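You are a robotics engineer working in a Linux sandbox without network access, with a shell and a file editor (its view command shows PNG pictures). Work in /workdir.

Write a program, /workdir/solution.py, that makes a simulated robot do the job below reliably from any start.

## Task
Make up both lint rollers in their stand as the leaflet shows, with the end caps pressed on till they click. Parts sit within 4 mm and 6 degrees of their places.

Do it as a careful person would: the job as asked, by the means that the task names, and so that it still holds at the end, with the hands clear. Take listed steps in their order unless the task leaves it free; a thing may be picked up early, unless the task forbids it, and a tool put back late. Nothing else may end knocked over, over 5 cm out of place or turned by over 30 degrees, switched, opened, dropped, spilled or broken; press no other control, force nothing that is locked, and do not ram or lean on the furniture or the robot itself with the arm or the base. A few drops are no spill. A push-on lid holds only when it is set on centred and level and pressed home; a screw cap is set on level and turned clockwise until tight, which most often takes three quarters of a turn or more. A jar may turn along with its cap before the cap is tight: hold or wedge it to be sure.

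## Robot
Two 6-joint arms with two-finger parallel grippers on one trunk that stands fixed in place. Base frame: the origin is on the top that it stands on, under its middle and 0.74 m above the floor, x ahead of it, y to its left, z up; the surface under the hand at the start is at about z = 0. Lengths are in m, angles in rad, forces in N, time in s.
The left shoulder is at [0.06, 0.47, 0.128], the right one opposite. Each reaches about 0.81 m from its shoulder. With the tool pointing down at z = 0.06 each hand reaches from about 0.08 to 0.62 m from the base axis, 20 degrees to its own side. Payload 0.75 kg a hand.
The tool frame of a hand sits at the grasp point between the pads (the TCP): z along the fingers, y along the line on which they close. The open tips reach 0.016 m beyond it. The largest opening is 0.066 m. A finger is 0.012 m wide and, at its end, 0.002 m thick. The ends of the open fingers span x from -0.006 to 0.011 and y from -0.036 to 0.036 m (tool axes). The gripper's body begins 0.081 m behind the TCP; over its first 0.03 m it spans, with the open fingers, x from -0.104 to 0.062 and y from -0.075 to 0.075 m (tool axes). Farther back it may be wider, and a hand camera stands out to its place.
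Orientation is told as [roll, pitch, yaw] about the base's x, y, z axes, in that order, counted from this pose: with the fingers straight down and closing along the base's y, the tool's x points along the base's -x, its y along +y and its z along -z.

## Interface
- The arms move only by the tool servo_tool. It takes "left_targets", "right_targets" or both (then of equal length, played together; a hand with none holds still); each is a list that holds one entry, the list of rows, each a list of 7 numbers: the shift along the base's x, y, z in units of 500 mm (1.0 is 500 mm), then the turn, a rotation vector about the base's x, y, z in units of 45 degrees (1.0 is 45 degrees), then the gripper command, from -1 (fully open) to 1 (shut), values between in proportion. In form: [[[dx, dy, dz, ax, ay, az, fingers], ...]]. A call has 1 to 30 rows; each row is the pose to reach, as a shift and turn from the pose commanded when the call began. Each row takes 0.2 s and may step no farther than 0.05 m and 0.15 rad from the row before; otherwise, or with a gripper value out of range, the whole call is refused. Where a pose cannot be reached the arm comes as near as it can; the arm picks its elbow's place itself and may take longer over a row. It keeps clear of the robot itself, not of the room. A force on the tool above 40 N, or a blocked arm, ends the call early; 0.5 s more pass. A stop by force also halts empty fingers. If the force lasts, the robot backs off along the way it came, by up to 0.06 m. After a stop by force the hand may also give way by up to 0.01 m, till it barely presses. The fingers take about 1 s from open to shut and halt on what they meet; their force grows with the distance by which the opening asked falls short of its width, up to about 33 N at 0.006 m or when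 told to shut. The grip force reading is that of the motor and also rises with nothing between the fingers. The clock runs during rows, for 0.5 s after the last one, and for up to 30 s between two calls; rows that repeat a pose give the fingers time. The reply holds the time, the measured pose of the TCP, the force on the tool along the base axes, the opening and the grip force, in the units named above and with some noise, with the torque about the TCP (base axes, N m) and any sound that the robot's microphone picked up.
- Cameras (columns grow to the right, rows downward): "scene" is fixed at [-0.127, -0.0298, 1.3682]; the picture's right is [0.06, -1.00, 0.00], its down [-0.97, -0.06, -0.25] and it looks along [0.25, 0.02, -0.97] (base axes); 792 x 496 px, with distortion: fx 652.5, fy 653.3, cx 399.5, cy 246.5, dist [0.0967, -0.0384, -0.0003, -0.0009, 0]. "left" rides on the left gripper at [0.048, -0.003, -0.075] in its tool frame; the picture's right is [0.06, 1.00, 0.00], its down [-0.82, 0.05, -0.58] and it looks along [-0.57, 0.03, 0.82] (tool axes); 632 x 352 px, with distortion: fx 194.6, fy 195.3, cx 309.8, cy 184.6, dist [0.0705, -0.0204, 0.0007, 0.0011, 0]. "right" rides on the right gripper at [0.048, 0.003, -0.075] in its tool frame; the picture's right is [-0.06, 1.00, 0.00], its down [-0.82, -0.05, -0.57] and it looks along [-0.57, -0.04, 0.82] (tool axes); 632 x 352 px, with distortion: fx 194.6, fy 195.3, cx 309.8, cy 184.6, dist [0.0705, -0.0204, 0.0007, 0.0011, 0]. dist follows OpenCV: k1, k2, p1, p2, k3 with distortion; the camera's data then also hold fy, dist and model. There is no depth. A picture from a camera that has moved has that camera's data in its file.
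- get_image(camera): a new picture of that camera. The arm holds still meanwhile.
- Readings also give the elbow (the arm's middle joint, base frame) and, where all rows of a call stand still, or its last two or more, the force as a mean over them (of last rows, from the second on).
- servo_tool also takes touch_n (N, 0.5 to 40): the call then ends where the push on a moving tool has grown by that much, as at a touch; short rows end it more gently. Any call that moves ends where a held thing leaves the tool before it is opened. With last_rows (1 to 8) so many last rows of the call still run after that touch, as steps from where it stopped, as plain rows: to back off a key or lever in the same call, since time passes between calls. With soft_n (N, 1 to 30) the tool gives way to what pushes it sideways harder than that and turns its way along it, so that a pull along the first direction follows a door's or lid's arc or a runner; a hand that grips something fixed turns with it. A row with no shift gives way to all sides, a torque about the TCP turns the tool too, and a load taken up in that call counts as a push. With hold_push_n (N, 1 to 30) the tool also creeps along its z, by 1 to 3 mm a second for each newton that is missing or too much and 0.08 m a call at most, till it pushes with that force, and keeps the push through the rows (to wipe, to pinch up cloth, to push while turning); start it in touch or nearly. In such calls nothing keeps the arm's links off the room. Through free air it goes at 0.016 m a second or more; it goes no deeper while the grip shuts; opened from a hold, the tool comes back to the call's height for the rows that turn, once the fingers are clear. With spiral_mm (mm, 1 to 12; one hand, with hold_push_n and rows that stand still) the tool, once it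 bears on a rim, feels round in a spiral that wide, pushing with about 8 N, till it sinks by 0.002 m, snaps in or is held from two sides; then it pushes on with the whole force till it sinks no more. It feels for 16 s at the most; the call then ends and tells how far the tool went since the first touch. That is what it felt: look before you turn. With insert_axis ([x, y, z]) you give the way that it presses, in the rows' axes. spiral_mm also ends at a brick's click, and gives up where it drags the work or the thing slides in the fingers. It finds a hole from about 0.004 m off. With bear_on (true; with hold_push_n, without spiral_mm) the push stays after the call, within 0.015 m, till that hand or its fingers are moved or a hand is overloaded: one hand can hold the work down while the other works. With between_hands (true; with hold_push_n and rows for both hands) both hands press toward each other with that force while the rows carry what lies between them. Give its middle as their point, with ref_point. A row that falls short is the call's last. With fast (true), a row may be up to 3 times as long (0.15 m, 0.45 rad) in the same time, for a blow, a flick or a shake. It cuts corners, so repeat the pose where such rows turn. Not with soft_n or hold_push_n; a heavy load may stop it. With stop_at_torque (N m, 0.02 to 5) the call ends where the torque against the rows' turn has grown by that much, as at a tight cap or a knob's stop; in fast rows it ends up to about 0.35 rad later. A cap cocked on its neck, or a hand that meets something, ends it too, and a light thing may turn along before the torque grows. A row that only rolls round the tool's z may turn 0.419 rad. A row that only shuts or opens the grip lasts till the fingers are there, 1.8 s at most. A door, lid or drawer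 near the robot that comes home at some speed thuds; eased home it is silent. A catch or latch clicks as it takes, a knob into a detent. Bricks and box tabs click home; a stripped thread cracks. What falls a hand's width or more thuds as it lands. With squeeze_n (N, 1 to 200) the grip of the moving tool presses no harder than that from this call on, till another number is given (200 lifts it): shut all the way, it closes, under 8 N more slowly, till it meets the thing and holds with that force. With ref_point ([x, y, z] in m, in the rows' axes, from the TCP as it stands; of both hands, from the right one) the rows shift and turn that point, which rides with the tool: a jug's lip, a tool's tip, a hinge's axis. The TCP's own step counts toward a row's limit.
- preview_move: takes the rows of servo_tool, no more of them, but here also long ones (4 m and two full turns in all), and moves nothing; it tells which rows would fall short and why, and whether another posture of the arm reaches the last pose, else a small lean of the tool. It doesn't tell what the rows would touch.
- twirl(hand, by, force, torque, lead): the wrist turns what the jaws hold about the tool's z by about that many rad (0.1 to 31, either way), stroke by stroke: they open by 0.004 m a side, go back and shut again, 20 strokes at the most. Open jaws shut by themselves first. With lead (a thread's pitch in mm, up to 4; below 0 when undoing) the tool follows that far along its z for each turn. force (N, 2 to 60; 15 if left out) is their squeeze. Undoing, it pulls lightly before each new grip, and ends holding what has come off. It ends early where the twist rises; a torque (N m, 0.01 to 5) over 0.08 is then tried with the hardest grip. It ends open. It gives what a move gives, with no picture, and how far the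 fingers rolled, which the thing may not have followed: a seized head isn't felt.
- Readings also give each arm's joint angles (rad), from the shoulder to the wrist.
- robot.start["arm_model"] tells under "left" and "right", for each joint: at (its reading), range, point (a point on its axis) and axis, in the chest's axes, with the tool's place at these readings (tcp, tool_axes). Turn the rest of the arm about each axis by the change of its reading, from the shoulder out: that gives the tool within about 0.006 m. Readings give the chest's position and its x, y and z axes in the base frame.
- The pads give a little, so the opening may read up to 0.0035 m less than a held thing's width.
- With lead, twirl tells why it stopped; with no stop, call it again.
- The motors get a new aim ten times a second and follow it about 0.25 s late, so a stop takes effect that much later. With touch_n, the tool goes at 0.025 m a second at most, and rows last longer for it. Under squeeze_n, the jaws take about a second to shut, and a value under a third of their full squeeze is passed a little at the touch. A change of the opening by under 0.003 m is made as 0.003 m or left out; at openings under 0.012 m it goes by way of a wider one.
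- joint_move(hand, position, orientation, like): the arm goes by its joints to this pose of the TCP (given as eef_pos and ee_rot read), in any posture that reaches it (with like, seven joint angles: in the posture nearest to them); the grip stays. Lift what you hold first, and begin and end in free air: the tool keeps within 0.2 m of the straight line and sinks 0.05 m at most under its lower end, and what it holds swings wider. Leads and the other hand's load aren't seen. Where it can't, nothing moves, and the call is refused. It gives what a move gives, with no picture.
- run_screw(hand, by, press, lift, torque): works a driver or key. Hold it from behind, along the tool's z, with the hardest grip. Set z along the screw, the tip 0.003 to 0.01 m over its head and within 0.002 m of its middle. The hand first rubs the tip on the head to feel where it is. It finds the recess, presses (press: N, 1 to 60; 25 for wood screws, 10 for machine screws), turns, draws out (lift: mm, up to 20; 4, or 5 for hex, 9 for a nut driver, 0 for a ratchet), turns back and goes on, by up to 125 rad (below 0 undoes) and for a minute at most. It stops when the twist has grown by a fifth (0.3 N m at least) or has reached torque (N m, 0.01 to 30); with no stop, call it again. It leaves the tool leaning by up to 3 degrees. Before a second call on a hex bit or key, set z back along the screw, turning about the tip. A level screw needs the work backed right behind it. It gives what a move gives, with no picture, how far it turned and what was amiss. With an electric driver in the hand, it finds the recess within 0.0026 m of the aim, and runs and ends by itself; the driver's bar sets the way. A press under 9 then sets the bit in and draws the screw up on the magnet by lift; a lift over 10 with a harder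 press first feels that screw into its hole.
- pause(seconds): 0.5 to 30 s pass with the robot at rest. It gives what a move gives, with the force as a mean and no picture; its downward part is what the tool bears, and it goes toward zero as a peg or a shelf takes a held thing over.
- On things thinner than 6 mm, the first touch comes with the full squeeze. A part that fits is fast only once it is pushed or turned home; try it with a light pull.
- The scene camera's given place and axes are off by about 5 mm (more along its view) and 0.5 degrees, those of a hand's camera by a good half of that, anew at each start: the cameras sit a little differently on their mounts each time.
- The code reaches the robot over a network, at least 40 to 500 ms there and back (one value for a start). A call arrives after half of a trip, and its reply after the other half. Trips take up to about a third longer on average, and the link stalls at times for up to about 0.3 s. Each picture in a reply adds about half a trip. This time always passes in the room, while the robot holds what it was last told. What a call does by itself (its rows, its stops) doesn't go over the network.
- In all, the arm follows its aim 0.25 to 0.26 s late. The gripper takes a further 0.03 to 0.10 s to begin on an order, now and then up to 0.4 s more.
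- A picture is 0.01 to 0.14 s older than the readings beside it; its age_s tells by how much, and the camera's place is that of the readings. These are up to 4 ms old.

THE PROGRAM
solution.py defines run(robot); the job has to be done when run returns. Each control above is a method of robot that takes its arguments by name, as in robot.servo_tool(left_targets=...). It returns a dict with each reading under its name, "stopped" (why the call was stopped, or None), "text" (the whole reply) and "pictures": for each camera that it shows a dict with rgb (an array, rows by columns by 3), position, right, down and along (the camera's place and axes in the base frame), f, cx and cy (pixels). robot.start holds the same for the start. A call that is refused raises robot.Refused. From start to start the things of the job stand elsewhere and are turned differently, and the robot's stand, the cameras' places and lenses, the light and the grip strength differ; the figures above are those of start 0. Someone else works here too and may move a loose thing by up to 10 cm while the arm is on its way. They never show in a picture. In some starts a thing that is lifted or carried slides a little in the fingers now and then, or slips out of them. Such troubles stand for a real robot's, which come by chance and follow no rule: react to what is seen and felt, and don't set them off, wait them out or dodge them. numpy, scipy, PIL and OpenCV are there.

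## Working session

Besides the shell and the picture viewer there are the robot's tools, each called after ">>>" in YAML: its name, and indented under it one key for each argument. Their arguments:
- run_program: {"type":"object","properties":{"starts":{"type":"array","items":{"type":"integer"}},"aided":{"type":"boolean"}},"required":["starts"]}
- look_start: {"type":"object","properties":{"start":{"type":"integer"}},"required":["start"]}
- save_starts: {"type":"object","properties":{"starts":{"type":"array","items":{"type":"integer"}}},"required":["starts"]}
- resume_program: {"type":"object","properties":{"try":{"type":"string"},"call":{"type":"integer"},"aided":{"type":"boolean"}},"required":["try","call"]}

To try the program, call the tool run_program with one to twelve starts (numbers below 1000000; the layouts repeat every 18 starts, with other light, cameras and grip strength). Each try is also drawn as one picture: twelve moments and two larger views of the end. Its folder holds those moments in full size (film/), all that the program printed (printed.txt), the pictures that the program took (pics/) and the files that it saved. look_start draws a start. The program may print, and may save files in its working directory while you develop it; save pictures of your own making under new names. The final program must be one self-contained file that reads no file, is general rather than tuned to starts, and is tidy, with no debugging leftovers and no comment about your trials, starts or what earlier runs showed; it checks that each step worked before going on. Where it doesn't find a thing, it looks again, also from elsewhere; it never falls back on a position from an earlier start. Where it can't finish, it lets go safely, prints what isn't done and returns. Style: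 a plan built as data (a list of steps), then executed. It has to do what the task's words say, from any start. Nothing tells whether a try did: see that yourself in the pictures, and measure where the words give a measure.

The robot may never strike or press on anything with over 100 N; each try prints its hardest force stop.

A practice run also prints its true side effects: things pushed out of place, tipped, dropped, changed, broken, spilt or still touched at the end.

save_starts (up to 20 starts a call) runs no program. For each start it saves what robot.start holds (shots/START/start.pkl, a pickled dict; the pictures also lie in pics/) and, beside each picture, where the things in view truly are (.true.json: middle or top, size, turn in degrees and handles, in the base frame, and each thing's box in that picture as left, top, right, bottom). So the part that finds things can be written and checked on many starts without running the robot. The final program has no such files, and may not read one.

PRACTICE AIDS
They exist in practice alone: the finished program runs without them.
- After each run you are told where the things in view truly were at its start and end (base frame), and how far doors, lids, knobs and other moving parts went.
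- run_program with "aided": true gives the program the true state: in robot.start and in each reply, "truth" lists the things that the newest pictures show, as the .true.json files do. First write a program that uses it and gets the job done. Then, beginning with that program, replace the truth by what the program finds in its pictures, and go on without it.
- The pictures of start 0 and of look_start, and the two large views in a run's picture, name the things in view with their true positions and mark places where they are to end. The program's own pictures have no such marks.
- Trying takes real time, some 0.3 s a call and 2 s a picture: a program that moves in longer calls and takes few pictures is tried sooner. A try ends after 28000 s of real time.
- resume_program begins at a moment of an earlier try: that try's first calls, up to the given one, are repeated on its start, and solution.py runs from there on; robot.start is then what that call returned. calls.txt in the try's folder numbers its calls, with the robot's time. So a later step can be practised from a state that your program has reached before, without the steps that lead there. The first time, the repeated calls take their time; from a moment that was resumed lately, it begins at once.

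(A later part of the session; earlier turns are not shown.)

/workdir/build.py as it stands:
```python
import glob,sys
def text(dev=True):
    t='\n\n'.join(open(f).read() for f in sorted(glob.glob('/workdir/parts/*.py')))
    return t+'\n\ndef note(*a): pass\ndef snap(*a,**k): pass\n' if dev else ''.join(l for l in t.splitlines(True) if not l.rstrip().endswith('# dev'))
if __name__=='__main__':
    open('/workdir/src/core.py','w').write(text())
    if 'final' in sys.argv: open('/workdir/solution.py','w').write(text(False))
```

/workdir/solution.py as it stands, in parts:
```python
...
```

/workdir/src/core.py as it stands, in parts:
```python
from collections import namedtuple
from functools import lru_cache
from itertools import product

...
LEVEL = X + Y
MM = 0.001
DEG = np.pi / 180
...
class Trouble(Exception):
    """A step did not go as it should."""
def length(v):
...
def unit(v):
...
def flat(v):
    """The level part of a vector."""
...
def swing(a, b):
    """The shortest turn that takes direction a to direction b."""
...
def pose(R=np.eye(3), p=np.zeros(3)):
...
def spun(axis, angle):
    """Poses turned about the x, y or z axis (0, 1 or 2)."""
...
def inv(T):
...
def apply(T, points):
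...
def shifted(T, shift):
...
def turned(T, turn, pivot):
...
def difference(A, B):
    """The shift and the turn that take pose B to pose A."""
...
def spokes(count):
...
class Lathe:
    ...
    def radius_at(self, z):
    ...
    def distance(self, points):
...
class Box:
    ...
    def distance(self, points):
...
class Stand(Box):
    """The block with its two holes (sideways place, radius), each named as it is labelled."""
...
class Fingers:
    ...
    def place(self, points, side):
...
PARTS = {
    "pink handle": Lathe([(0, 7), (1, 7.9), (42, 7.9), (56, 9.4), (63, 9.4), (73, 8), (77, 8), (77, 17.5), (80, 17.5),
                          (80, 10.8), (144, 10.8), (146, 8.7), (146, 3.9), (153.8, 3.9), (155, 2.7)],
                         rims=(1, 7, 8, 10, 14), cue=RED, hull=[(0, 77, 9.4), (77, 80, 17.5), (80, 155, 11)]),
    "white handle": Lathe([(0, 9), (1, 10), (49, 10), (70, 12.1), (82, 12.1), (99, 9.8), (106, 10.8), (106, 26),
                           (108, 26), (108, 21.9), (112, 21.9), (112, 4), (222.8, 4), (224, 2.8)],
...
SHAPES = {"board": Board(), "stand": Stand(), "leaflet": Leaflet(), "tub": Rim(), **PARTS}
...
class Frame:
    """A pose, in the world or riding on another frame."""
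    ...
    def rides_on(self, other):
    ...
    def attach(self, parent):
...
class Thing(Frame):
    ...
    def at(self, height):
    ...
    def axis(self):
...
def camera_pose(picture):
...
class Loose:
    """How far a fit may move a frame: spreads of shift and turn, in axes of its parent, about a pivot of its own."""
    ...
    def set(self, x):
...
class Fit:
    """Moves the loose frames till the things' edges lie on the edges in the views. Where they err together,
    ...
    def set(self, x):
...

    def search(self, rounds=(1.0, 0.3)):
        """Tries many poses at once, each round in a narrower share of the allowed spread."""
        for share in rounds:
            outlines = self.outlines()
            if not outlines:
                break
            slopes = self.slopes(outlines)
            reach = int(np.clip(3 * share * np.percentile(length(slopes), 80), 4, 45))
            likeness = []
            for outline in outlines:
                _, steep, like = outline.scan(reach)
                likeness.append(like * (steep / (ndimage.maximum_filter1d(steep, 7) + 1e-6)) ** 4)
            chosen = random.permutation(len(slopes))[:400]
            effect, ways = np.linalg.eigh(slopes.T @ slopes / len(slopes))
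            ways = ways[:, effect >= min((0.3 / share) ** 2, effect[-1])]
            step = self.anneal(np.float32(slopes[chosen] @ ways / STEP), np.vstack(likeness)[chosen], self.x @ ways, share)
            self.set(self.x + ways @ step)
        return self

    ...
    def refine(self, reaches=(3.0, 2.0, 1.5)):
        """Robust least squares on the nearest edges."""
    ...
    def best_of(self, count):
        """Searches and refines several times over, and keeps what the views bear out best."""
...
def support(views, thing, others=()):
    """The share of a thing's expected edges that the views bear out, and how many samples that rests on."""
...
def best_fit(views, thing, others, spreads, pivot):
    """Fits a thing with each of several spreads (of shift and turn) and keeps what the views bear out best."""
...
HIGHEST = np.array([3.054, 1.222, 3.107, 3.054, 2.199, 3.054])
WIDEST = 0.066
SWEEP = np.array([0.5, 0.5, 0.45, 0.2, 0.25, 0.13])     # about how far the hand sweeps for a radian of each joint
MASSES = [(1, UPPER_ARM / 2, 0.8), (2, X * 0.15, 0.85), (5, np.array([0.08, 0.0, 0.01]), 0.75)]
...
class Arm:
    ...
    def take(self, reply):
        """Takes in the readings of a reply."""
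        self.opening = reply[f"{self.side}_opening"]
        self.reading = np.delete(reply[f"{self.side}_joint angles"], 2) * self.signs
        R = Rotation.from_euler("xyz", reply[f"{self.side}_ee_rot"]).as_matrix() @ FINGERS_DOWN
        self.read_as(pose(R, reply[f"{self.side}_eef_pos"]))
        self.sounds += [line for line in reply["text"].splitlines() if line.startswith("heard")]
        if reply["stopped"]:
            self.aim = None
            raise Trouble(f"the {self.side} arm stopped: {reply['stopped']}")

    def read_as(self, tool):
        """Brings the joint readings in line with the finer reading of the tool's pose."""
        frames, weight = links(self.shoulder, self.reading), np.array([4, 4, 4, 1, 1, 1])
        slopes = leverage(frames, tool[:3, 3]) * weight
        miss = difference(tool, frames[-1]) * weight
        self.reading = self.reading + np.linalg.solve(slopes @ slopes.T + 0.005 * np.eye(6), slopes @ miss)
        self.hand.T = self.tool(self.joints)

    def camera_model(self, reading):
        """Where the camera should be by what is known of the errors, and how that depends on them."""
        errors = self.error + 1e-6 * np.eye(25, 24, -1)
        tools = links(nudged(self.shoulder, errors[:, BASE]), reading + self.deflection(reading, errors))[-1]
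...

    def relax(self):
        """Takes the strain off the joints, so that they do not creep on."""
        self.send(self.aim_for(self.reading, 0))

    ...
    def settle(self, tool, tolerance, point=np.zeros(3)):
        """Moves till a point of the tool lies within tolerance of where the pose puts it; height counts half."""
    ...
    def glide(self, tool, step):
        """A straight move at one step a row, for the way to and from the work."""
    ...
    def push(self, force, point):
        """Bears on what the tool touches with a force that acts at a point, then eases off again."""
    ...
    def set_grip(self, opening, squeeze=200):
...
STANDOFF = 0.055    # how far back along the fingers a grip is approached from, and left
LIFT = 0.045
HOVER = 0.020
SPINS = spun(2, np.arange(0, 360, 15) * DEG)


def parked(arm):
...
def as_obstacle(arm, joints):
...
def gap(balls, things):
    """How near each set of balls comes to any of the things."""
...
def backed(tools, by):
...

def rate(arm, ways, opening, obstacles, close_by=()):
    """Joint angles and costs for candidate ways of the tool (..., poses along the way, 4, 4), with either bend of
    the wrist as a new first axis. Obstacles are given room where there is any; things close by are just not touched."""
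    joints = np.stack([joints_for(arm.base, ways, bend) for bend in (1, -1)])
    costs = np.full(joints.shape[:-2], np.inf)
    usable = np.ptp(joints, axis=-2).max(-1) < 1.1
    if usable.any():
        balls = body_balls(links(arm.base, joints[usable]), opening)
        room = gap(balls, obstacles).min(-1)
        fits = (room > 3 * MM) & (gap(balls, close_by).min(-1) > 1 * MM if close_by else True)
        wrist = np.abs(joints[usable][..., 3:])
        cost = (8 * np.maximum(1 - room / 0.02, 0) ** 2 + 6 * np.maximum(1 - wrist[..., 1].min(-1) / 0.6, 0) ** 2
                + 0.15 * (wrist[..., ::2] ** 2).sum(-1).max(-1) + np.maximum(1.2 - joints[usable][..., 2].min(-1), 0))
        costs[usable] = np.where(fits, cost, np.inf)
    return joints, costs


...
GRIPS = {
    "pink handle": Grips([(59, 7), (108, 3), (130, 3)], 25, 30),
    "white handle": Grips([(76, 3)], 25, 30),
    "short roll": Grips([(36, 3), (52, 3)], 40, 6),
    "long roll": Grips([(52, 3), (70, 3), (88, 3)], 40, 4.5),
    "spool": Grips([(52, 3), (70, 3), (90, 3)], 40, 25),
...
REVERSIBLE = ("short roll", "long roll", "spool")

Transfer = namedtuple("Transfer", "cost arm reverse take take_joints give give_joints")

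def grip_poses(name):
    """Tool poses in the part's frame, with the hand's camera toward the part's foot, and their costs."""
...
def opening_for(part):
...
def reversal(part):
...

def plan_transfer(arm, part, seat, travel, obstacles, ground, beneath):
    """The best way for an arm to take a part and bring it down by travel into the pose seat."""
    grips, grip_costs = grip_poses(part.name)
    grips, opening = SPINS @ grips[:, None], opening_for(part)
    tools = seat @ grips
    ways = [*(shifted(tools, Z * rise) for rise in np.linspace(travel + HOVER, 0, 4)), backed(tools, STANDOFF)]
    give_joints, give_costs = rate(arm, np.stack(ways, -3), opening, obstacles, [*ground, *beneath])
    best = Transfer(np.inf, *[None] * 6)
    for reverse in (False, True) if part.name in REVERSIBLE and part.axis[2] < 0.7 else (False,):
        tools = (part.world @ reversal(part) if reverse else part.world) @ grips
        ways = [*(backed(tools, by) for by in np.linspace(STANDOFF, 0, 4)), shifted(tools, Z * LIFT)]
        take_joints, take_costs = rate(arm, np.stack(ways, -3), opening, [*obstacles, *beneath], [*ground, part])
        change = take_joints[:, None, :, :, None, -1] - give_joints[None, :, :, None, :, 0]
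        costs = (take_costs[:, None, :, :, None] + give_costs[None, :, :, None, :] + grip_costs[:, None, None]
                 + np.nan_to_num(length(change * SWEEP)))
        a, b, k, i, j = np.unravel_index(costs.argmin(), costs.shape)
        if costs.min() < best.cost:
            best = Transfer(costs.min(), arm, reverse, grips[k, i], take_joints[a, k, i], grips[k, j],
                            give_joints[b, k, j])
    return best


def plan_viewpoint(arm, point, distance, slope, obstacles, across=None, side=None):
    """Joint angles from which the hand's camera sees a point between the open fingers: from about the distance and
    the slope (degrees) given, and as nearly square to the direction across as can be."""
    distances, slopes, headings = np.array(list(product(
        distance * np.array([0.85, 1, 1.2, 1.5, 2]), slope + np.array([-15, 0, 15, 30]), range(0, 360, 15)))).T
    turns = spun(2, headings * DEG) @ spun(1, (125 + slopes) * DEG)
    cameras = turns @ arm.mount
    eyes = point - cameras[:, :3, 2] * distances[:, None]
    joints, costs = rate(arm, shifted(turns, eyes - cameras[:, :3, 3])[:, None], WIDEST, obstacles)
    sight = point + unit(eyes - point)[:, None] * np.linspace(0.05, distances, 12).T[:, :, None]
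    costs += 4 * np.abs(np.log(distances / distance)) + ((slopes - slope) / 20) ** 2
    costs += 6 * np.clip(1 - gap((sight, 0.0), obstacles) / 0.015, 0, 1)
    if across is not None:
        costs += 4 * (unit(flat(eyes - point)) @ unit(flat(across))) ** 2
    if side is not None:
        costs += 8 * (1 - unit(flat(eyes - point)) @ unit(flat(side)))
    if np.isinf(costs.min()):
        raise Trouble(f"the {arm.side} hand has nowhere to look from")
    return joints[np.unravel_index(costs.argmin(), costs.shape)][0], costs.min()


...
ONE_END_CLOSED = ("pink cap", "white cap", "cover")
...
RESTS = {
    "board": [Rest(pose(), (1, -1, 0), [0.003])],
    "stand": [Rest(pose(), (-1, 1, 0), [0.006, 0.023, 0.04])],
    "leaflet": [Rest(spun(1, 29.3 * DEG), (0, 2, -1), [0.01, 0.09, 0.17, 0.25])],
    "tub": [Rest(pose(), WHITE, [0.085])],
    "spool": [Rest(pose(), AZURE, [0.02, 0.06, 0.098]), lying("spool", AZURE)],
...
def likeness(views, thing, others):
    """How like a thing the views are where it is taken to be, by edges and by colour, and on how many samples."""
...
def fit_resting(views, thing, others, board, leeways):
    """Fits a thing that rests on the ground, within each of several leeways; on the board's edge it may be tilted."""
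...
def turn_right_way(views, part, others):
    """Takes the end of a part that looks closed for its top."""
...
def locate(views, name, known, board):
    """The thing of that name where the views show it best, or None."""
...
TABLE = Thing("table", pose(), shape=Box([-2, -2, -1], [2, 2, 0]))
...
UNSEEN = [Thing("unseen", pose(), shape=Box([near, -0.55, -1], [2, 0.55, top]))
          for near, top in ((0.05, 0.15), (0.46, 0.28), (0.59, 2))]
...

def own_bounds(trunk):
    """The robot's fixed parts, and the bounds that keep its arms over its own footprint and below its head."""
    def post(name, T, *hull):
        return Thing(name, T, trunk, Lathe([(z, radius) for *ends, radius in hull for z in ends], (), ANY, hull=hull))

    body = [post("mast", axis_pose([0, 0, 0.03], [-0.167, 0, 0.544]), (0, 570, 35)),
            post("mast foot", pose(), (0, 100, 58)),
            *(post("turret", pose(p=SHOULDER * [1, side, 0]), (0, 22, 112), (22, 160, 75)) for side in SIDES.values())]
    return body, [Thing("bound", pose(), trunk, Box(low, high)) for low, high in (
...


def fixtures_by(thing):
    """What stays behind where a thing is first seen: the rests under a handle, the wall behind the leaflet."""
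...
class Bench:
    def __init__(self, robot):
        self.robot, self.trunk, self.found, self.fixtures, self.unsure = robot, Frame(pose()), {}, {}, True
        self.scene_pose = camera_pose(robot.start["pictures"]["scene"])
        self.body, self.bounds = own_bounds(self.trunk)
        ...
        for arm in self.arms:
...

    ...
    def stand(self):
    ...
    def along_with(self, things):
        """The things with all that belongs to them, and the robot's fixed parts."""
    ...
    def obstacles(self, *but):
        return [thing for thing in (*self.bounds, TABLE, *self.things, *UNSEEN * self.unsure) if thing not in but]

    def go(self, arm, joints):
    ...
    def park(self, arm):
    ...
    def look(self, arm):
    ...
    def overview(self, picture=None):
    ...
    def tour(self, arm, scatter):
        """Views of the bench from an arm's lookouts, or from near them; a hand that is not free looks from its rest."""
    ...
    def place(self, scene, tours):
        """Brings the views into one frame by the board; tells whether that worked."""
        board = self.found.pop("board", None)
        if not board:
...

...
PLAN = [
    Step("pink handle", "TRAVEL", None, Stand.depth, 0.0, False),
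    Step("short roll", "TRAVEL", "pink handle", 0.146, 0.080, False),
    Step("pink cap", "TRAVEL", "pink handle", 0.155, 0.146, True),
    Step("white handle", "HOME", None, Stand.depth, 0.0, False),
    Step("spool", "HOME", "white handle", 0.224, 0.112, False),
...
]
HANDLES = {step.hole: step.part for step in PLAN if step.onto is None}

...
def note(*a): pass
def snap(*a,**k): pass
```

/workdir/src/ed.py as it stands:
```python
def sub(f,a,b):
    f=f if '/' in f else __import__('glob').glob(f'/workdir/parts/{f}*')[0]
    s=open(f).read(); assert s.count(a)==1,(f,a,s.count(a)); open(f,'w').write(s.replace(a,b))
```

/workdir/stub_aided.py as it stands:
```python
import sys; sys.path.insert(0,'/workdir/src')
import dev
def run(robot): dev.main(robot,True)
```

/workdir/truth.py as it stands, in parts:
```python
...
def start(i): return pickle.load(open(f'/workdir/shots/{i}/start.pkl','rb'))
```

```bash
cd /workdir && python3 - <<'E'
import sys; sys.path.insert(0,'src')
from ed import sub
sub('10','from functools import lru_cache\n','from contextlib import suppress\n')
# arm
sub('50','''        if reply["stopped"]:
            self.aim = None
            raise Trouble(f"the {self.side} arm stopped: {reply['stopped']}")
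''','''        if reply["stopped"]:
            self.aim = None
            raise Trouble(f"the {self.side} arm stopped: {reply['stopped']}")
        if self.held and self.opening < 0.01:
            raise Trouble(f"the {self.release().name} slipped from the fingers")

    def hold(self, part):
        self.held = part
        part.attach(self.hand)

    def release(self):
        part, self.held = self.held, None
        part.attach(None)
        return part
''')
sub('50','''    def relax(self):''','''    def wait(self):
        self.take(self.robot.pause(seconds=2))

    def relax(self):''')
# planning
sub('60','''def rate(arm, ways, opening, obstacles, close_by=()):''','''def rate(arm, ways, opening, obstacles, close_by=(), slack=0):''')
sub('60','''(room > 3 * MM) & (gap(balls, close_by).min(-1) > 1 * MM if close_by else True)''','''(room > 3 * MM - slack) & (gap(balls, close_by).min(-1) > MM - slack if close_by else True)''')
sub('60','"cost arm reverse take take_joints give give_joints"','"cost arm reverse grip joints"')
s=open('parts/60_planning.py').read()
a,b=s.index('def plan_transfer('),s.index('def plan_viewpoint(')
s=s[:a]+'''def ways_down(tools, travel):
    """The ways that come down to these poses from over travel above them, and then draw back."""
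    rises = np.linspace(travel + HOVER, 0, 4)
    return np.stack([*(shifted(tools, Z * rise) for rise in rises), backed(tools, STANDOFF)], -3)


def cheapest(joints, costs, lack):
    if np.isinf(costs.min()):
        raise Trouble(lack)
    return joints[np.unravel_index(costs.argmin(), costs.shape)]


def plan_transfer(arm, part, seat, travel, obstacles, ground, beneath):
    """The best way for an arm to take a part, such that it can bring it down by travel into the pose seat."""
    grips, grip_costs = grip_poses(part.name)
    grips, opening = SPINS @ grips[:, None], opening_for(part)
    give_joints, give_costs = rate(arm, ways_down(seat @ grips, travel), opening, obstacles, [*ground, *beneath])
    best = Transfer(np.inf, *[None] * 4)
    for reverse in (False, True) if part.name in REVERSIBLE and part.axis[2] < 0.7 else (False,):
        tools = (part.world @ reversal(part) if reverse else part.world) @ grips
        ways = [*(backed(tools, by) for by in np.linspace(STANDOFF, 0, 4)), shifted(tools, Z * LIFT)]
        take_joints, take_costs = rate(arm, np.stack(ways, -3), opening, [*obstacles, *beneath], [*ground, part])
        change = take_joints[:, None, :, :, None, -1] - give_joints[None, :, :, None, :, 0]
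        costs = (take_costs[:, None, :, :, None] + give_costs[None, :, :, None, :] + grip_costs[:, None, None]
                 + np.nan_to_num(length(change * SWEEP)))
        bend, _, kind, spin, _ = np.unravel_index(costs.argmin(), costs.shape)
        if costs.min() < best.cost:
            best = Transfer(costs.min(), arm, reverse, grips[kind, spin], take_joints[bend, kind, spin, 0])
    return best


def plan_give(arm, seat, travel, obstacles, close_by):
    """Joint angles along the best way to bring what the arm holds down by travel into the pose seat."""
    ways = ways_down(seat @ SPINS @ inv(arm.held.T), travel)
    joints, costs = rate(arm, ways, opening_for(arm.held), obstacles, close_by, SLACK)
    costs += np.nan_to_num(length((joints[..., 0, :] - arm.joints) * SWEEP))
    return cheapest(joints, costs, f"there is no room to put the {arm.held.name} down as it is held")


def viewpoints(arm, point, distance, slope, sides, obstacles):
    """Joint angles from which the hand's camera sees a point between the open fingers, and their costs: it is to look
    from about the distance and the slope (degrees) given, and from one of the sides (level directions)."""
    distances, slopes, headings = np.array(list(product(
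        distance * np.array([0.85, 1, 1.2, 1.5, 2]), slope + np.array([-15, 0, 15, 30]), range(0, 360, 15)))).T
    turns = spun(2, headings * DEG) @ spun(1, (125 + slopes) * DEG)
    cameras = turns @ arm.mount
    eyes = point - cameras[:, :3, 2] * distances[:, None]
    joints, costs = rate(arm, shifted(turns, eyes - cameras[:, :3, 3])[:, None], WIDEST, obstacles)
    sight = point + unit(eyes - point)[:, None] * np.linspace(0.05, distances, 12).T[:, :, None]
    costs += 4 * np.abs(np.log(distances / distance)) + ((slopes - slope) / 20) ** 2
    costs += 6 * np.clip(1 - gap((sight, 0.0), obstacles) / 0.015, 0, 1)
    facing = (unit(flat(eyes - point)) @ unit(flat(sides)).T).max(1)
    return joints[..., 0, :], costs + 4 * (1 - facing * np.abs(facing))
'''
s=s.replace("HOVER = 0.020\n","HOVER = 0.020\nSLACK = 0.003       # how much of the planned room a grip may lose by coming out a little differently\n")
open('parts/60_planning.py','w').write(s)
# bench
sub('75',"self.fixtures, self.unsure = robot, Frame(pose()), {}, {}, True","self.fixtures = robot, Frame(pose()), {}, {}")
sub('75',"        return [thing for thing in (*self.bounds, TABLE, *self.things, *UNSEEN * self.unsure) if thing not in but]","""        unseen = UNSEEN if len(self.found) < len(SHAPES) else []
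        return [thing for thing in (*self.bounds, TABLE, *self.things, *unseen) if thing not in but]""")
s=open('parts/75_bench.py').read()
s=s[:s.index('    def search(self')]+'''    def gone(self, views):
        """The names of the loose things that the views do not show where they were."""
        def amiss(thing):
            share, count = likeness(views, thing, self.things)
            if share < 0.45 and count > 30: note("low", thing.name, share, count)  # dev
            return count > 30 and share < 0.33

        return {name for name, thing in self.found.items() if name != "board" and not thing.parent and amiss(thing)}

    def check(self, *views):
        gone = self.gone([self.overview(), *(view for view in views if view.placed)])
        if gone:
            raise Trouble(f"the {listed(gone)} has been moved")

    def search(self, scene, views, lost):
        """Looks for the lost things in the views; gives the names of those that it does not find."""
        def sure():
            return [thing for thing in self.found.values()
                    if not any(thing.rides_on(self.found.get(name)) for name in lost)]

        for name in [name for name in RESTS if name in lost]:
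            thing = locate([scene, *views], name, self.along_with(sure()), self.board)
            if thing:
                note("found", name, thing.at(0) * 1e3, thing.axis, sorted(round(r[0], 2) for r in locate.results)[::-1][:5])  # dev
                if name == "stand" and thing.T[:, 0] @ self.found.get(name, thing).T[:, 0] < 0:
                    thing.T = thing.T @ spun(2, np.pi)
                self.fixtures.setdefault(name, fixtures_by(thing))
                self.found.setdefault(name, thing).T = thing.T
                lost = lost - {name}
            if thing and name not in PARTS:
                Fit([scene], sure(), [Loose(scene, 6 * MM, 0.3 * DEG)], self.things).best_of(3)
                self.scene_pose = scene.T
        return lost

    def survey(self, lost):
        """Looks over the bench till the lost things are found, each time from other places."""
        for _ in range(3):
            for arm in self.arms[::-1]:
                self.park(arm)
            tours, scene = [self.tour(arm, min(self.surveys, 1)) for arm in self.arms], self.overview()
            self.surveys += 1
            if self.place(scene, tours):
                views = sum(tours, [])
                lost = self.search(scene, views, lost - {"board"} | self.gone([scene, *views]))
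                if not lost:
                    return
        raise Trouble(f"the {listed(lost or {'board'})} cannot be found")

    def look_again(self, lost):
        """Sees what can be seen from where the hands are, so as not to brush what has moved; then surveys."""
        scene, views = self.overview(), [self.look(arm) for arm in self.arms]
        lost = lost | self.gone([view for view in (scene, *views) if view.placed])
        if lost:
            self.search(scene, views, lost)
            self.survey(lost)
'''
s=s.replace('''        self.scene_pose = camera_pose(robot.start["pictures"]["scene"])''','''        self.scene_pose, self.surveys = camera_pose(robot.start["pictures"]["scene"]), 0''')
s=s.replace('''board = self.found.pop("board", None)''','''board = self.found.get("board")''')
s=s.replace('''def own_bounds(''','''def listed(names):
    return ", the ".join(sorted(names))


def own_bounds(''')
open('parts/75_bench.py','w').write(s)

s=open('parts/80_work.py').read()
s=s[:s.index('HANDLES = ')]+'''TRIES = 7


class Fitting:
    """One step of the plan, with what it takes to get over mishaps."""

    def __init__(self, bench, step):
        self.bench, self.step, self.part = bench, step, bench.found[step.part]
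        self.roller = [bench.found[done.part] for done in PLAN[:PLAN.index(step)] if done.hole == step.hole]
        self.beneath = [bench.stand, *self.roller]
        self.arm, self.origin, self.goes = bench.arms[0], None, 0
        for arm in bench.arms:
            arm.sounds.clear()

    @property
    def watcher(self):
        return self.bench.other(self.arm)

    @property
    def hole(self):
        return self.bench.stand.world @ pose(p=[0, Stand.holes[self.step.hole][0], Stand.height - Stand.depth])

    @property
    def seat(self):
        return self.hole @ pose(p=Z * self.step.seat)

    @property
    def guide(self):
        """The frame along whose z the part has to slide on."""
        if not self.roller:
            return self.hole
        handle, onto = self.roller[0].world, self.bench.found[self.step.onto]
        return handle @ pose(p=flat(apply(inv(handle), onto.at(onto.shape.height))))

    @property
    def foot(self):
        return apply(inv(self.guide), self.part.at(0))

    @property
    def clicked(self):
        return any("snap" in sound or "click" in sound for arm in self.bench.arms for sound in arm.sounds)

    def obstacles(self, arm):
        """What an arm has to give room while it handles the part."""
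        other = self.bench.other(arm)
        return [*self.bench.obstacles(self.part, *self.beneath, *self.bench.ground), as_obstacle(other, parked(other))]

    # Seeing

    def tell_ends(self):
        """Looks into both ends of a part that lies on its side, to tell which of them is the closed one."""
        bench, part, views = self.bench, self.part, []
        for end in (part.at(0), part.at(part.shape.height)):
            options = [(arm, *viewpoints(arm, end, 0.15, 50, [end - part.middle], [
                *self.obstacles(arm), part, *self.beneath, *bench.ground])) for arm in bench.arms]
            arm, joints, costs = min(options, key=lambda option: option[2].min())
            with suppress(Trouble):
                bench.park(bench.other(arm))
                arm.set_grip(WIDEST)
                bench.go(arm, cheapest(joints, costs, "there is nowhere to look from"))
                views.append(bench.look(arm))
        fit_resting(views, part, bench.things, bench.board, [2 * MM])
        turn_right_way(views, part, bench.things)

    def sight(self, scales):
        """Looks where the resting part is now."""
        part, view, was = self.part, self.bench.look(self.arm), self.part.middle
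        spread = np.array([[2, 2, 0.4], [0.6, 0.6, 3 * length(flat(part.axis))]]) * [[MM], [DEG]]
        best_fit([view], part, self.bench.things, [spread * scale for scale in scales], Z * part.shape.height / 2)
        share, _ = likeness([view], part, self.bench.things)
        note("sight", part.name, (part.middle - was) * 1e3, part.axis, share, _)  # dev
        snap("sight " + part.name, [view], [part], self.bench.things)  # dev
        if share < 0.38 or length(part.middle - was) > 8 * MM:
            raise Trouble(f"the {part.name} is not where it was")
        return view

    def measure(self, scales=(1,)):
        """Sees with both hands' cameras how the part and the roller under it stand."""
        bench, arm, part, roller = self.bench, self.arm, self.part, self.roller
        views = [bench.look(self.watcher), bench.look(arm)]
        views[1].attach(arm.hand)
        was = part.T  # dev
        pivot = Z * inv(part.T)[2, 3] if arm.held else Z * part.shape.height / 2
        spread = np.array([[2, 0.7, 2], [1.2, 3.5, 1.2]] if arm.held else [[1, 1, 2], [1, 1, 0]]) * [[MM], [DEG]]
        best_fit(views, part, bench.things, [spread * scale for scale in scales], pivot)
        if likeness(views, part, bench.things)[0] < 0.45:
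            note("WIDER", likeness(views, part, bench.things))  # dev
            best_fit(views, part, bench.things, [spread * scale for scale in (0.3, 2, 3, 4, 6)], pivot)
        loose = [Loose(bench.stand, LEVEL * 0.5 * MM, Z * 0.3 * DEG)]
        loose += [Loose(handle, LEVEL * 0.3 * MM, LEVEL * 1.3 * DEG, Z * 0.02) for handle in roller[:1]]
        Fit(views, self.beneath, loose, bench.things).search()
        loose += [Loose(each, LEVEL * 0.3 * MM, LEVEL * 0.2 * DEG, Z * each.shape.height / 2) for each in roller[1:]]
        loose += [Loose(part, *spread, pivot), *(Loose(frame, 0.8 * MM, 0.15 * DEG) for frame in (views[0], arm.hand))]
        Fit(views, [part, *self.beneath, bench.board], loose, bench.things).refine()
        note("measure", part.name, "foot", self.foot * 1e3, "tilt", swing(self.guide[:3, 2], part.axis)[:2] / DEG, "change", difference(part.T, was) * 1e3, "like", *[likeness(views, t, bench.things)[0] for t in (part, *self.beneath)], [np.round(support([v], part, bench.things), 2).tolist() for v in views], "handle", *[x for t in roller[:1] for x in (apply(inv(self.hole), t.at(0)) * 1e3, t.axis[:2] / DEG)])  # dev
        snap("measure " + part.name, views[::-1], [part, *roller, bench.stand], bench.things)  # dev
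        if likeness(views, part, bench.things)[0] < 0.25:
            raise Trouble(f"the {part.name} does not show where it should")
        return views

    # Handling

    def take(self):
        bench, step, part = self.bench, self.step, self.part
        bench.check()
        if part.name in ONE_END_CLOSED and abs(part.axis[2]) < 0.5:
            self.tell_ends()
        way = min((plan_transfer(arm, part, self.seat, step.mouth - step.seat, self.obstacles(arm), bench.ground,
                                 self.beneath) for arm in bench.arms), key=lambda transfer: transfer.cost)
        if not way.arm:
            raise Trouble(f"no hand can get at the {part.name}")
        if way.reverse:
            part.T = part.T @ reversal(part)
        note("plan", part.name, way.arm.side, way.cost, "slope", np.arcsin(-way.grip[2, 2]) / DEG, "h", way.grip[2, 3] * 1e3, way.joints)  # dev
        arm = self.arm = way.arm
        bench.park(self.watcher)
        arm.set_grip(opening_for(part))
        bench.go(arm, way.joints)
        bench.check(self.sight((1, 3)))
        arm.glide(backed(part.world @ way.grip, 6 * MM), 6 * MM)
        self.sight((1,))
        arm.settle(part.world @ way.grip, 1.2 * MM)
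        note("at grip", difference(arm.hand.T, part.world @ way.grip) * 1e3)  # dev
        arm.set_grip(0, GRIPS[part.name].squeeze)
        width = 2 * part.shape.radius_at(min(way.grip[2, 3], part.shape.height - 2 * MM))
        if abs(width - 2 * MM - arm.opening) > 3.5 * MM:
            raise Trouble(f"the fingers missed the {part.name}")
        self.origin, self.goes = part.world, 0
        arm.hold(part)
        arm.glide(shifted(arm.hand.T, Z * LIFT), 6 * MM)

    def tool_for(self, guide, height):
        """The pose of the tool that has the part on the z axis of guide, with its foot at a height."""
        foot = self.part.at(0)
        upright = turned(self.arm.hand.T, swing(self.part.axis, guide[:3, 2]), foot)
        return shifted(upright, apply(guide, Z * height) - foot)

    def bring(self):
        """Carries the part to over its place, and brings the other hand to watch from the side."""
        bench, arm, travel = self.bench, self.arm, self.step.mouth - self.step.seat
        self.goes += 1
        room = self.obstacles(arm), [*bench.ground, *self.beneath]
        way = plan_give(arm, self.seat, travel, *room)
        bench.park(self.watcher)
        bench.go(arm, way[0])
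        mouth, side = apply(self.guide, Z * (self.step.mouth + 0.005)), arm.hand.T[:3, 1]
        options = viewpoints(self.watcher, mouth, 0.17, 15 if self.roller else 40, [side, -side],
                             [*bench.obstacles(), as_obstacle(arm, way)])
        self.watcher.set_grip(WIDEST)
        bench.check()
        bench.go(self.watcher, cheapest(*options, "there is nowhere to watch from"))
        bench.check(*self.measure((1, 2, 4)))
        way_on = ways_down(self.tool_for(self.hole, self.step.seat), travel)[None]
        cheapest(*rate(arm, way_on, opening_for(self.part), *room, 2 * SLACK), f"the {self.part.name} has slid")

    def start_on(self):
        """Lines the part up just over the mouth and lowers it a little; where it catches, lifts it and aims anew."""
        arm, mouth = self.arm, self.step.mouth
        for aside in (0 * X, 0 * X, *spokes(5)[[0, 2, 4, 1, 3]] * 1.2 * MM):
            for _ in range(3):
                arm.settle(shifted(self.tool_for(self.guide, mouth + 4 * MM), aside), 0.7 * MM, self.part.T[:3, 3])
                self.measure()
                if length(flat(self.part.at(0) - aside - apply(self.guide, Z * mouth))) < 1.1 * MM:
                    break
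            arm.glide(shifted(self.tool_for(self.guide, mouth - 7 * MM), aside), 1.5 * MM)
            self.measure()
            if self.foot[2] < mouth - 3.3 * MM and length(flat(self.foot)) < 4 * MM or self.clicked:
                return
            note("CAUGHT")  # dev
            self.lift_to(mouth + 7 * MM)
        raise Trouble(f"the {self.part.name} does not start on")

    def lift_to(self, height):
        self.arm.glide(shifted(self.arm.hand.T, Z * max(height - self.foot[2], 0)), 3 * MM)

    def slide_home(self):
        seat = self.step.seat
        for _ in range(9):
            height = max(self.foot[2] - 0.03, seat - 2 * MM)
            self.arm.glide(self.tool_for(self.hole, height), 3 * MM)
            note("slide", self.foot * 1e3, height)  # dev
            if self.foot[2] > height + 4 * MM or height < seat:
                self.measure((1, 2))
                if self.foot[2] < seat + 3.5 * MM:
                    return
        raise Trouble(f"the {self.part.name} does not slide home")

    def press_home(self):
        for force in (10, 17, 24, 30):
            if not self.clicked:
                self.arm.push(-Z * force, self.part.middle)
                note("pushed", force, self.clicked)  # dev

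    def open_hand(self):
        self.arm.set_grip(opening_for(self.part))
        self.arm.glide(backed(self.arm.hand.T, STANDOFF), 8 * MM)

    def let_go(self):
        """Leaves the part on the roller, and sees that it sits in its place."""
        part, seat = self.part, self.step.seat
        if self.arm.held:
            self.arm.release()
        part.T = self.guide @ pose(p=Z * seat)
        self.open_hand()
        self.measure((1, 2))
        if length(self.foot - Z * seat) > 5 * MM:
            raise Trouble(f"the {part.name} does not sit in its place")
        part.T = shifted(part.T, Z * (seat - self.foot[2]))
        part.attach(self.beneath[:2][-1])

    def press_from_above(self):
        """Presses a cap that sits on its pin home with the tips of the shut fingers."""
        bench, part = self.bench, self.part
        slopes = spun(1, np.array([180, 165, 150]) * DEG)[:, None]
        tools = backed(shifted(SPINS @ slopes, part.at(part.shape.height)), FINGERTIP).reshape(-1, 4, 4)
        ways = np.stack([shifted(tools, Z * rise) for rise in (0.03, 0.006)], -3)
        options = [(arm, *rate(arm, ways, 0, self.obstacles(arm), [part, *self.beneath])) for arm in bench.arms]
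        self.arm, joints, costs = min(options, key=lambda option: option[2].min())
        bench.park(self.watcher)
        bench.go(self.arm, cheapest(joints, costs, f"no hand can press the {part.name}")[0])
        bench.look(self.arm)
        self.arm.set_grip(0, 10)
        touch = shifted(self.arm.hand.T, part.at(part.shape.height) - apply(self.arm.hand.T, Z * FINGERTIP))
        self.arm.settle(shifted(touch, Z * 8 * MM), 1.5 * MM)
        self.arm.glide(shifted(touch, -Z * MM), 2 * MM)
        self.press_home()
        self.arm.glide(shifted(touch, Z * 0.03), 6 * MM)
        if not self.clicked:
            raise Trouble(f"the {part.name} does not click")

    def put_back(self):
        """Sets the part down where it was taken from, or else as near to there as there is room."""
        bench, arm, part = self.bench, self.arm, self.part
        obstacles, balls = [*self.obstacles(arm), *self.beneath], part.shape.balls()
        for aside in (0 * X, *spokes(8) * 0.06, *spokes(12) * 0.12):
            seat = shifted(self.origin, aside)
            room = gap((apply(seat, balls[:, :3])[None], balls[:, 3]), obstacles)
            if aside.any():
                seat = shifted(seat, -Z * gap((apply(seat, balls[:, :3])[None], balls[:, 3]), bench.ground))
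            if room > 0.01 or not aside.any() and bench.stand.distance(seat[:3, 3]) > part.shape.radius:
                with suppress(Trouble):
                    way = plan_give(arm, seat, LIFT, obstacles, bench.ground)
                    bench.park(self.watcher)
                    bench.go(arm, way[0])
                    break
        else:
            raise Trouble(f"there is nowhere to set the {part.name} down")
        bench.look(arm)
        arm.glide(self.tool_for(seat, 0), 4 * MM)
        arm.release().T = seat
        self.open_hand()

    def attempt(self):
        if self.arm.held and self.goes >= 2:
            self.put_back()
        if not self.part.parent:
            self.take()
        if self.arm.held:
            drive_home = self.press_home if self.step.clicks else self.slide_home
            for action in (self.bring, self.start_on, drive_home, self.let_go):
                action()
        if self.step.clicks and not self.clicked:
            self.press_from_above()

    def recover(self):
        """Gets the hand clear of the work, and finds out how things stand now."""
        arm, part = self.arm, self.part
        with suppress(Trouble):
            arm.wait()
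        over_roller = length(flat(self.foot)) < 0.015 and self.foot[2] < self.step.mouth + 0.012
        with suppress(Trouble):
            if part.rides_on(self.bench.stand):
                arm.glide(shifted(arm.hand.T, Z * HOVER), 6 * MM)
            elif over_roller and arm.held and not self.clicked:
                self.lift_to(self.step.mouth + HOVER)
            elif over_roller:
                self.let_go()
            elif not arm.held and part.distance(arm.hand.T[:3, 3]) < 0.02:
                self.open_hand()
        self.bench.look_again(set() if part.parent else {part.name})

    def carry_out(self):
        try:
            for _ in range(TRIES):
                try:
                    return self.attempt()
                except Trouble as trouble:
                    print(f"Fitting the {self.part.name}: {trouble}.")
                    note("TROUBLE", trouble)  # dev
                    self.recover()
            raise Trouble(f"the {self.part.name} could not be fitted")
        finally:
            if self.arm.held:
                self.put_back()


def run(robot):
    bench, to_do = Bench(robot), list(PLAN)
    try:
        bench.survey(set(SHAPES))
        while to_do:
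            Fitting(bench, to_do[0]).carry_out()
            to_do.pop(0)
        print("Both rollers are made up.")
    except Trouble as trouble:
        print(f"Stopped, as {trouble}. Not fitted: {', '.join(step.part for step in to_do)}.")
    for arm in bench.arms:
        with suppress(Trouble):
            bench.park(arm)
'''
open('parts/80_work.py','w').write(s)
sub('40','WIDEST = 0.066\n','WIDEST, FINGERTIP = 0.066, 0.016\n')
E
python3 build.py && python3 -m pyflakes src/core.py 2>&1 | head; cat src/harness.py; du -sh runs/012* runs/013*
```

```text
python3.13: No module named pyflakes
import pickle, numpy as np, cv2
class Rec:
    """records calls + replies; pictures are kept as png bytes"""
    def __init__(s,robot):
        s.r=robot; s.Refused=robot.Refused; s.start=robot.start; s.f=open('log.pkl','wb'); s.n=0; s.put('start',{},robot.start)
    def put(s,name,kw,r):
        r=dict(r); r['pictures']={c:{**p,'rgb':cv2.imencode('.png',p['rgb'])[1]} for c,p in r.get('pictures',{}).items()}
        pickle.dump((name,kw,r),s.f); s.f.flush()
    def note(s,**kw): s.put('note',kw,{})
    def __getattr__(s,name):
        def call(**kw):
            r=getattr(s.r,name)(**kw); s.n+=1; s.put(name,kw,r); return r
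        return call
def load(run):
    out=[]
    with open(f'/workdir/runs/{run}/log.pkl','rb') as f:
        while True:
            try: e=pickle.load(f)
            except EOFError: return out
            for p in e[2]['pictures'].values(): p['rgb']=cv2.imdecode(p['rgb'],1)
            out.append(e)
92M	runs/012_start0
74M	runs/012_start4
67M	runs/012_start7
77M	runs/012_start9
58M	runs/013_start0
```

```bash
cd /workdir && sed -i 's/b\.parts/b.found/g; s/for n,p in b.found.items(): p.shape=PARTS\[n\]/for n,p in b.found.items(): p.shape=SHAPES[n]/; /for s in core.PLAN\[:k\]/d' src/dev.py && cp stub_aided.py solution.py && cat > lint.py <<'E'
import ast,builtins,sys
src=open(sys.argv[1] if len(sys.argv)>1 else '/workdir/src/core.py').read(); t=ast.parse(src)
defined=set(dir(builtins)); used=set(); attrs=set()
for n in ast.walk(t):
    if isinstance(n,(ast.FunctionDef,ast.ClassDef)): defined.add(n.name)
    elif isinstance(n,ast.Name): (used if isinstance(n.ctx,ast.Load) else defined).add(n.id)
    elif isinstance(n,ast.arg): defined.add(n.arg)
    elif isinstance(n,ast.alias): defined.add(n.asname or n.name)
    elif isinstance(n,ast.ExceptHandler) and n.name: defined.add(n.name)
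    elif isinstance(n,ast.Attribute): (attrs if isinstance(n.ctx,ast.Load) else defined).add(n.attr)
print('undefined',used-defined); print('unused',defined-used-attrs-set(dir(builtins)))
E
python3 lint.py
```

```text
undefined set()
unused {'run', 'hue'}
```

>>> run_program:
  starts: [100,101,102,103,104,112]
  aided: true

```text
start 100: the program ran to its end; ended at 817 s after 595 calls; force stops 0; side effects: none; picture: runs/018_start100/film.png
truly, at the start (base frame, m): pink roller handle middle [0.262, -0.181, 0.03], turned -90.0 degrees; short sticky roll middle [0.38, -0.304, 0.04], turned 90.0 degrees; white roller handle middle [0.267, 0.219, 0.037], turned -90.0 degrees; blue spool middle [0.213, 0.353, 0.059], turned 100.0 degrees; long sticky roll middle [0.365, 0.447, 0.019], turned -176.0 degrees; clear roller cover middle [0.183, -0.042, 0.073], turned 96.0 degrees; pink end cap middle [0.298, -0.262, 0.016], turned 17.0 degrees; white end cap middle [0.118, 0.244, 0.014], turned 101.0 degrees; roller stand middle [0.265, 0.018, 0.031], turned -90.0 degrees; red felt board middle [0.265, 0.018, 0.019], turned -90.0 degrees; lint roller leaflet middle [0.535, 0.018, 0.133], turned -90.0 degrees
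truly, at the end (base frame, m): pink roller handle middle [0.266, -0.027, 0.094], turned -24.0 degrees; short sticky roll middle [0.265, -0.027, 0.128], turned -151.0 degrees; white roller handle middle [0.265, 0.06, 0.128], turned -129.0 degrees; blue spool middle [0.265, 0.06, 0.179], turned 13.0 degrees; long sticky roll middle [0.266, 0.061, 0.178], turned 164.0 degrees; clear roller cover middle [0.265, 0.059, 0.188], turned 112.0 degrees; pink end cap middle [0.266, -0.027, 0.17], turned 77.0 degrees; white end cap middle [0.265, 0.06, 0.239], turned -21.0 degrees; pink t-shirt middle [0.334, -0.506, 0.041], its own corners (two of the hem, then the upper outer ends) [[0.415, -0.51, 0.006], [0.329, -0.529, 0.006], [0.313, -0.424, 0.015], [0.392, -0.565, 0.01]], the middle of its top edge [0.239, -0.453, 0.006], 16% lying open; small washing tub middle [0.34, -0.502, 0.045], turned 90.0 degrees; lint roller leaflet middle [0.535, 0.018, 0.133], turned -90.0 degrees; roller stand middle [0.265, 0.018, 0.031], turned -90.0 degrees
Fitting the white cap: the white cap is not where it was.
Fitting the white cap: the white cap is not where it was.
Fitting the white cap: the white cap is not where it was.
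Fitting the white cap: the white cap has slid.
Both rollers are made up.

start 101: the program ran to its end; ended at 695 s after 427 calls; force stops 0; side effects: none; picture: runs/018_start101/film.png
truly, at the start (base frame, m): pink roller handle middle [0.313, -0.231, 0.03], turned -90.0 degrees; short sticky roll middle [0.424, -0.414, 0.032], turned -68.0 degrees; white roller handle middle [0.317, 0.169, 0.037], turned -90.0 degrees; blue spool middle [0.224, 0.287, 0.059], turned 50.0 degrees; long sticky roll middle [0.151, 0.298, 0.05], turned -47.0 degrees; clear roller cover middle [0.32, -0.414, 0.065], turned -123.0 degrees; pink end cap middle [0.165, -0.13, 0.013], turned 118.0 degrees; white end cap middle [0.4, 0.356, 0.008], turned 154.0 degrees; roller stand middle [0.315, -0.032, 0.031], turned -90.0 degrees; red felt board middle [0.315, -0.032, 0.019], turned -90.0 degrees; lint roller leaflet middle [0.575, 0.001, 0.133], turned -89.0 degrees
truly, at the end (base frame, m): pink roller handle middle [0.315, -0.078, 0.094], turned -69.0 degrees; short sticky roll middle [0.314, -0.077, 0.128], turned 51.0 degrees; white roller handle middle [0.315, 0.01, 0.128], turned -128.0 degrees; long sticky roll middle [0.314, 0.01, 0.178], turned -141.0 degrees; clear roller cover middle [0.315, 0.01, 0.188], turned -5.0 degrees; pink end cap middle [0.315, -0.078, 0.17], turned 179.0 degrees; white end cap middle [0.315, 0.01, 0.239], turned 43.0 degrees; pink t-shirt middle [0.384, -0.556, 0.041], its own corners (two of the hem, then the upper outer ends) [[0.465, -0.56, 0.006], [0.379, -0.579, 0.006], [0.364, -0.474, 0.015], [0.442, -0.615, 0.01]], the middle of its top edge [0.289, -0.503, 0.006], 16% lying open; small washing tub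 middle [0.39, -0.552, 0.045], turned 90.0 degrees; roller stand middle [0.315, -0.032, 0.031], turned -90.0 degrees; red felt board middle [0.315, -0.032, 0.019], turned -90.0 degrees; lint roller leaflet middle [0.575, 0.001, 0.133], turned -89.0 degrees
Both rollers are made up.

start 102: the program ran to its end; ended at 601 s after 427 calls; force stops 0; side effects: none; picture: runs/018_start102/film.png
truly, at the start (base frame, m): pink roller handle middle [0.312, -0.181, 0.03], turned -90.0 degrees; short sticky roll middle [0.188, -0.191, 0.04], turned 103.0 degrees; white roller handle middle [0.317, 0.219, 0.037], turned -90.0 degrees; blue spool middle [0.278, 0.361, 0.059], turned -147.0 degrees; long sticky roll middle [0.326, 0.283, 0.058], turned -99.0 degrees; clear roller cover middle [0.442, -0.313, 0.073], turned 28.0 degrees; pink end cap middle [0.359, -0.368, 0.008], turned -35.0 degrees; white end cap middle [0.188, 0.051, 0.016], turned -59.0 degrees; roller stand middle [0.315, 0.018, 0.031], turned -90.0 degrees; red felt board middle [0.315, 0.018, 0.019], turned -90.0 degrees; lint roller leaflet middle [0.585, 0.018, 0.133], turned -90.0 degrees; pink t-shirt middle [0.384, -0.506, 0.041], its own corners (two of the hem, then the upper outer ends) [[0.465, -0.51, 0.006], [0.379, -0.529, 0.006], [0.363, -0.424, 0.015], [0.442, -0.565, 0.01]], the middle of its top edge [0.289, -0.453, 0.006], 16% lying open; small washing tub middle [0.39, -0.502, 0.045], turned 90.0 degrees
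truly, at the end (base frame, m): pink roller handle middle [0.315, -0.027, 0.094], turned -84.0 degrees; short sticky roll middle [0.315, -0.028, 0.128], turned 134.0 degrees; white roller handle middle [0.316, 0.06, 0.128], turned -174.0 degrees; long sticky roll middle [0.315, 0.059, 0.178], turned 171.0 degrees; clear roller cover middle [0.315, 0.06, 0.188], turned 133.0 degrees; pink end cap middle [0.315, -0.027, 0.17], turned 70.0 degrees; white end cap middle [0.316, 0.06, 0.239], turned -74.0 degrees; pink t-shirt middle [0.384, -0.506, 0.041], its own corners (two of the hem, then the upper outer ends) [[0.465, -0.51, 0.006], [0.379, -0.529, 0.006], [0.363, -0.424, 0.015], [0.442, -0.565, 0.01]], the middle of its top edge [0.289, -0.453, 0.006], 16% lying open; small washing tub middle [0.39, -0.502, 0.045], turned 90.0 degrees; roller stand middle [0.315, 0.018, 0.031], turned -90.0 degrees; lint roller leaflet middle [0.585, 0.018, 0.133], turned -90.0 degrees
Both rollers are made up.

start 103: the program ran to its end; ended at 1148 s after 837 calls; force stops 0; side effects: none; picture: runs/018_start103/film.png
truly, at the start (base frame, m): pink roller handle middle [0.262, -0.231, 0.03], turned -90.0 degrees; short sticky roll middle [0.213, -0.3, 0.04], turned -105.0 degrees; white roller handle middle [0.267, 0.169, 0.037], turned -90.0 degrees; blue spool middle [0.306, 0.349, 0.051], turned 164.0 degrees; long sticky roll middle [0.376, 0.305, 0.058], turned 70.0 degrees; clear roller cover middle [0.146, -0.086, 0.073], turned 143.0 degrees; pink end cap middle [0.106, -0.216, 0.008], turned 120.0 degrees; white end cap middle [0.17, 0.281, 0.016], turned 154.0 degrees; roller stand middle [0.265, -0.032, 0.031], turned -90.0 degrees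; red felt board middle [0.265, -0.032, 0.019], turned -90.0 degrees; lint roller leaflet middle [0.526, -0.017, 0.133], turned -88.0 degrees
truly, at the end (base frame, m): pink roller handle middle [0.265, -0.078, 0.094], turned -10.0 degrees; short sticky roll middle [0.266, -0.078, 0.128], turned -155.0 degrees; white roller handle middle [0.266, 0.01, 0.128], turned -159.0 degrees; long sticky roll middle [0.266, 0.01, 0.178], turned -72.0 degrees; clear roller cover middle [0.146, -0.086, 0.073], turned 143.0 degrees; pink end cap middle [0.265, -0.078, 0.17], turned 135.0 degrees; white end cap middle [0.266, 0.01, 0.239], turned 65.0 degrees; pink t-shirt middle [0.334, -0.556, 0.041], its own corners (two of the hem, then the upper outer ends) [[0.415, -0.56, 0.006], [0.329, -0.579, 0.006], [0.313, -0.474, 0.015], [0.392, -0.615, 0.01]], the middle of its top edge [0.239, -0.503, 0.006], 16% lying open; small washing tub middle [0.34, -0.552, 0.045], turned 90.0 degrees; lint roller leaflet middle [0.526, -0.017, 0.133], turned -88.0 degrees; roller stand middle [0.265, -0.032, 0.031], turned -90.0 degrees
Fitting the white handle: the tub has been moved.
Fitting the long roll: the tub has been moved.
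Fitting the cover: the tub has been moved.
Fitting the cover: the tub has been moved.
Fitting the cover: the tub has been moved.
Fitting the cover: the tub has been moved.
Fitting the cover: the tub has been moved.
Fitting the cover: the tub has been moved.
Fitting the cover: the tub has been moved.
Stopped, as the cover could not be fitted. Not fitted: cover.

start 104: the program ran to its end; ended at 1076 s after 802 calls; force stops 0; side effects: none; picture: runs/018_start104/film.png
truly, at the start (base frame, m): pink roller handle middle [0.212, -0.181, 0.03], turned -90.0 degrees; short sticky roll middle [0.222, -0.254, 0.04], turned -11.0 degrees; white roller handle middle [0.217, 0.219, 0.037], turned -90.0 degrees; blue spool middle [0.291, 0.309, 0.059], turned -43.0 degrees; long sticky roll middle [0.312, 0.456, 0.02], turned -179.0 degrees; clear roller cover middle [0.1, -0.021, 0.073], turned 11.0 degrees; pink end cap middle [0.34, -0.32, 0.016], turned -179.0 degrees; white end cap middle [0.099, 0.068, 0.016], turned 93.0 degrees; pink t-shirt middle [0.284, -0.506, 0.041], its own corners (two of the hem, then the upper outer ends) [[0.365, -0.51, 0.006], [0.279, -0.529, 0.006], [0.263, -0.424, 0.015], [0.342, -0.565, 0.01]], the middle of its top edge [0.189, -0.453, 0.006], 16% lying open; small washing tub middle [0.29, -0.502, 0.045], turned 90.0 degrees; roller stand middle [0.215, 0.018, 0.031], turned -90.0 degrees; red felt board middle [0.215, 0.018, 0.019], turned -90.0 degrees; lint roller leaflet middle [0.482, -0.04, 0.133], turned -89.0 degrees
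truly, at the end (base frame, m): pink roller handle middle [0.214, -0.028, 0.094], turned 8.0 degrees; short sticky roll middle [0.214, -0.028, 0.128], turned 65.0 degrees; white roller handle middle [0.215, 0.059, 0.128], turned -158.0 degrees; long sticky roll middle [0.214, 0.058, 0.178], turned 86.0 degrees; clear roller cover middle [0.215, 0.06, 0.188], turned 10.0 degrees; pink end cap middle [0.214, -0.028, 0.17], turned -73.0 degrees; white end cap middle [0.215, 0.059, 0.239], turned 49.0 degrees; pink t-shirt middle [0.284, -0.506, 0.041], its own corners (two of the hem, then the upper outer ends) [[0.365, -0.51, 0.006], [0.279, -0.529, 0.006], [0.263, -0.424, 0.015], [0.342, -0.565, 0.01]], the middle of its top edge [0.189, -0.453, 0.006], 16% lying open; small washing tub middle [0.29, -0.502, 0.045], turned 90.0 degrees; lint roller leaflet middle [0.482, -0.04, 0.133], turned -89.0 degrees
Fitting the spool: the spool does not start on.
Fitting the spool: the spool does not start on.
Both rollers are made up.

start 112: the program ran to its end; ended at 656 s after 445 calls; force stops 0; side effects: none; picture: runs/018_start112/film.png
truly, at the start (base frame, m): pink roller handle middle [0.362, -0.131, 0.03], turned -90.0 degrees; short sticky roll middle [0.28, 0.106, 0.04], turned -70.0 degrees; white roller handle middle [0.367, 0.269, 0.037], turned -90.0 degrees; blue spool middle [0.352, 0.393, 0.059], turned -144.0 degrees; long sticky roll middle [0.45, 0.373, 0.058], turned 137.0 degrees; clear roller cover middle [0.131, -0.176, 0.025], turned -86.0 degrees; pink end cap middle [0.427, -0.253, 0.016], turned -171.0 degrees; white end cap middle [0.201, 0.305, 0.008], turned -40.0 degrees; roller stand middle [0.365, 0.068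, 0.031], turned -90.0 degrees; red felt board middle [0.365, 0.068, 0.019], turned -90.0 degrees; lint roller leaflet middle [0.627, 0.111, 0.133], turned -91.0 degrees; pink t-shirt middle [0.434, -0.456, 0.041], its own corners (two of the hem, then the upper outer ends) [[0.515, -0.46, 0.006], [0.429, -0.479, 0.006], [0.413, -0.374, 0.015], [0.492, -0.515, 0.01]], the middle of its top edge [0.339, -0.403, 0.006], 16% lying open; small washing tub middle [0.44, -0.452, 0.045], turned 90.0 degrees
truly, at the end (base frame, m): pink roller handle middle [0.366, 0.022, 0.094], turned -90.0 degrees; short sticky roll middle [0.366, 0.023, 0.128], turned -72.0 degrees; white roller handle middle [0.366, 0.11, 0.128], turned -144.0 degrees; long sticky roll middle [0.367, 0.111, 0.178], turned 68.0 degrees; clear roller cover middle [0.366, 0.111, 0.188], turned 127.0 degrees; pink end cap middle [0.366, 0.022, 0.17], turned -96.0 degrees; white end cap middle [0.366, 0.11, 0.239], turned -115.0 degrees; pink t-shirt middle [0.434, -0.456, 0.041], its own corners (two of the hem, then the upper outer ends) [[0.515, -0.46, 0.006], [0.429, -0.479, 0.006], [0.413, -0.374, 0.015], [0.492, -0.515, 0.01]], the middle of its top edge [0.339, -0.403, 0.006], 16% lying open; small washing tub middle [0.44, -0.452, 0.045], turned 90.0 degrees; roller stand middle [0.365, 0.068, 0.031], turned -90.0 degrees; lint roller leaflet middle [0.627, 0.111, 0.133], turned -91.0 degrees; red felt board middle [0.365, 0.068, 0.019], turned -90.0 degrees
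Both rollers are made up.
```

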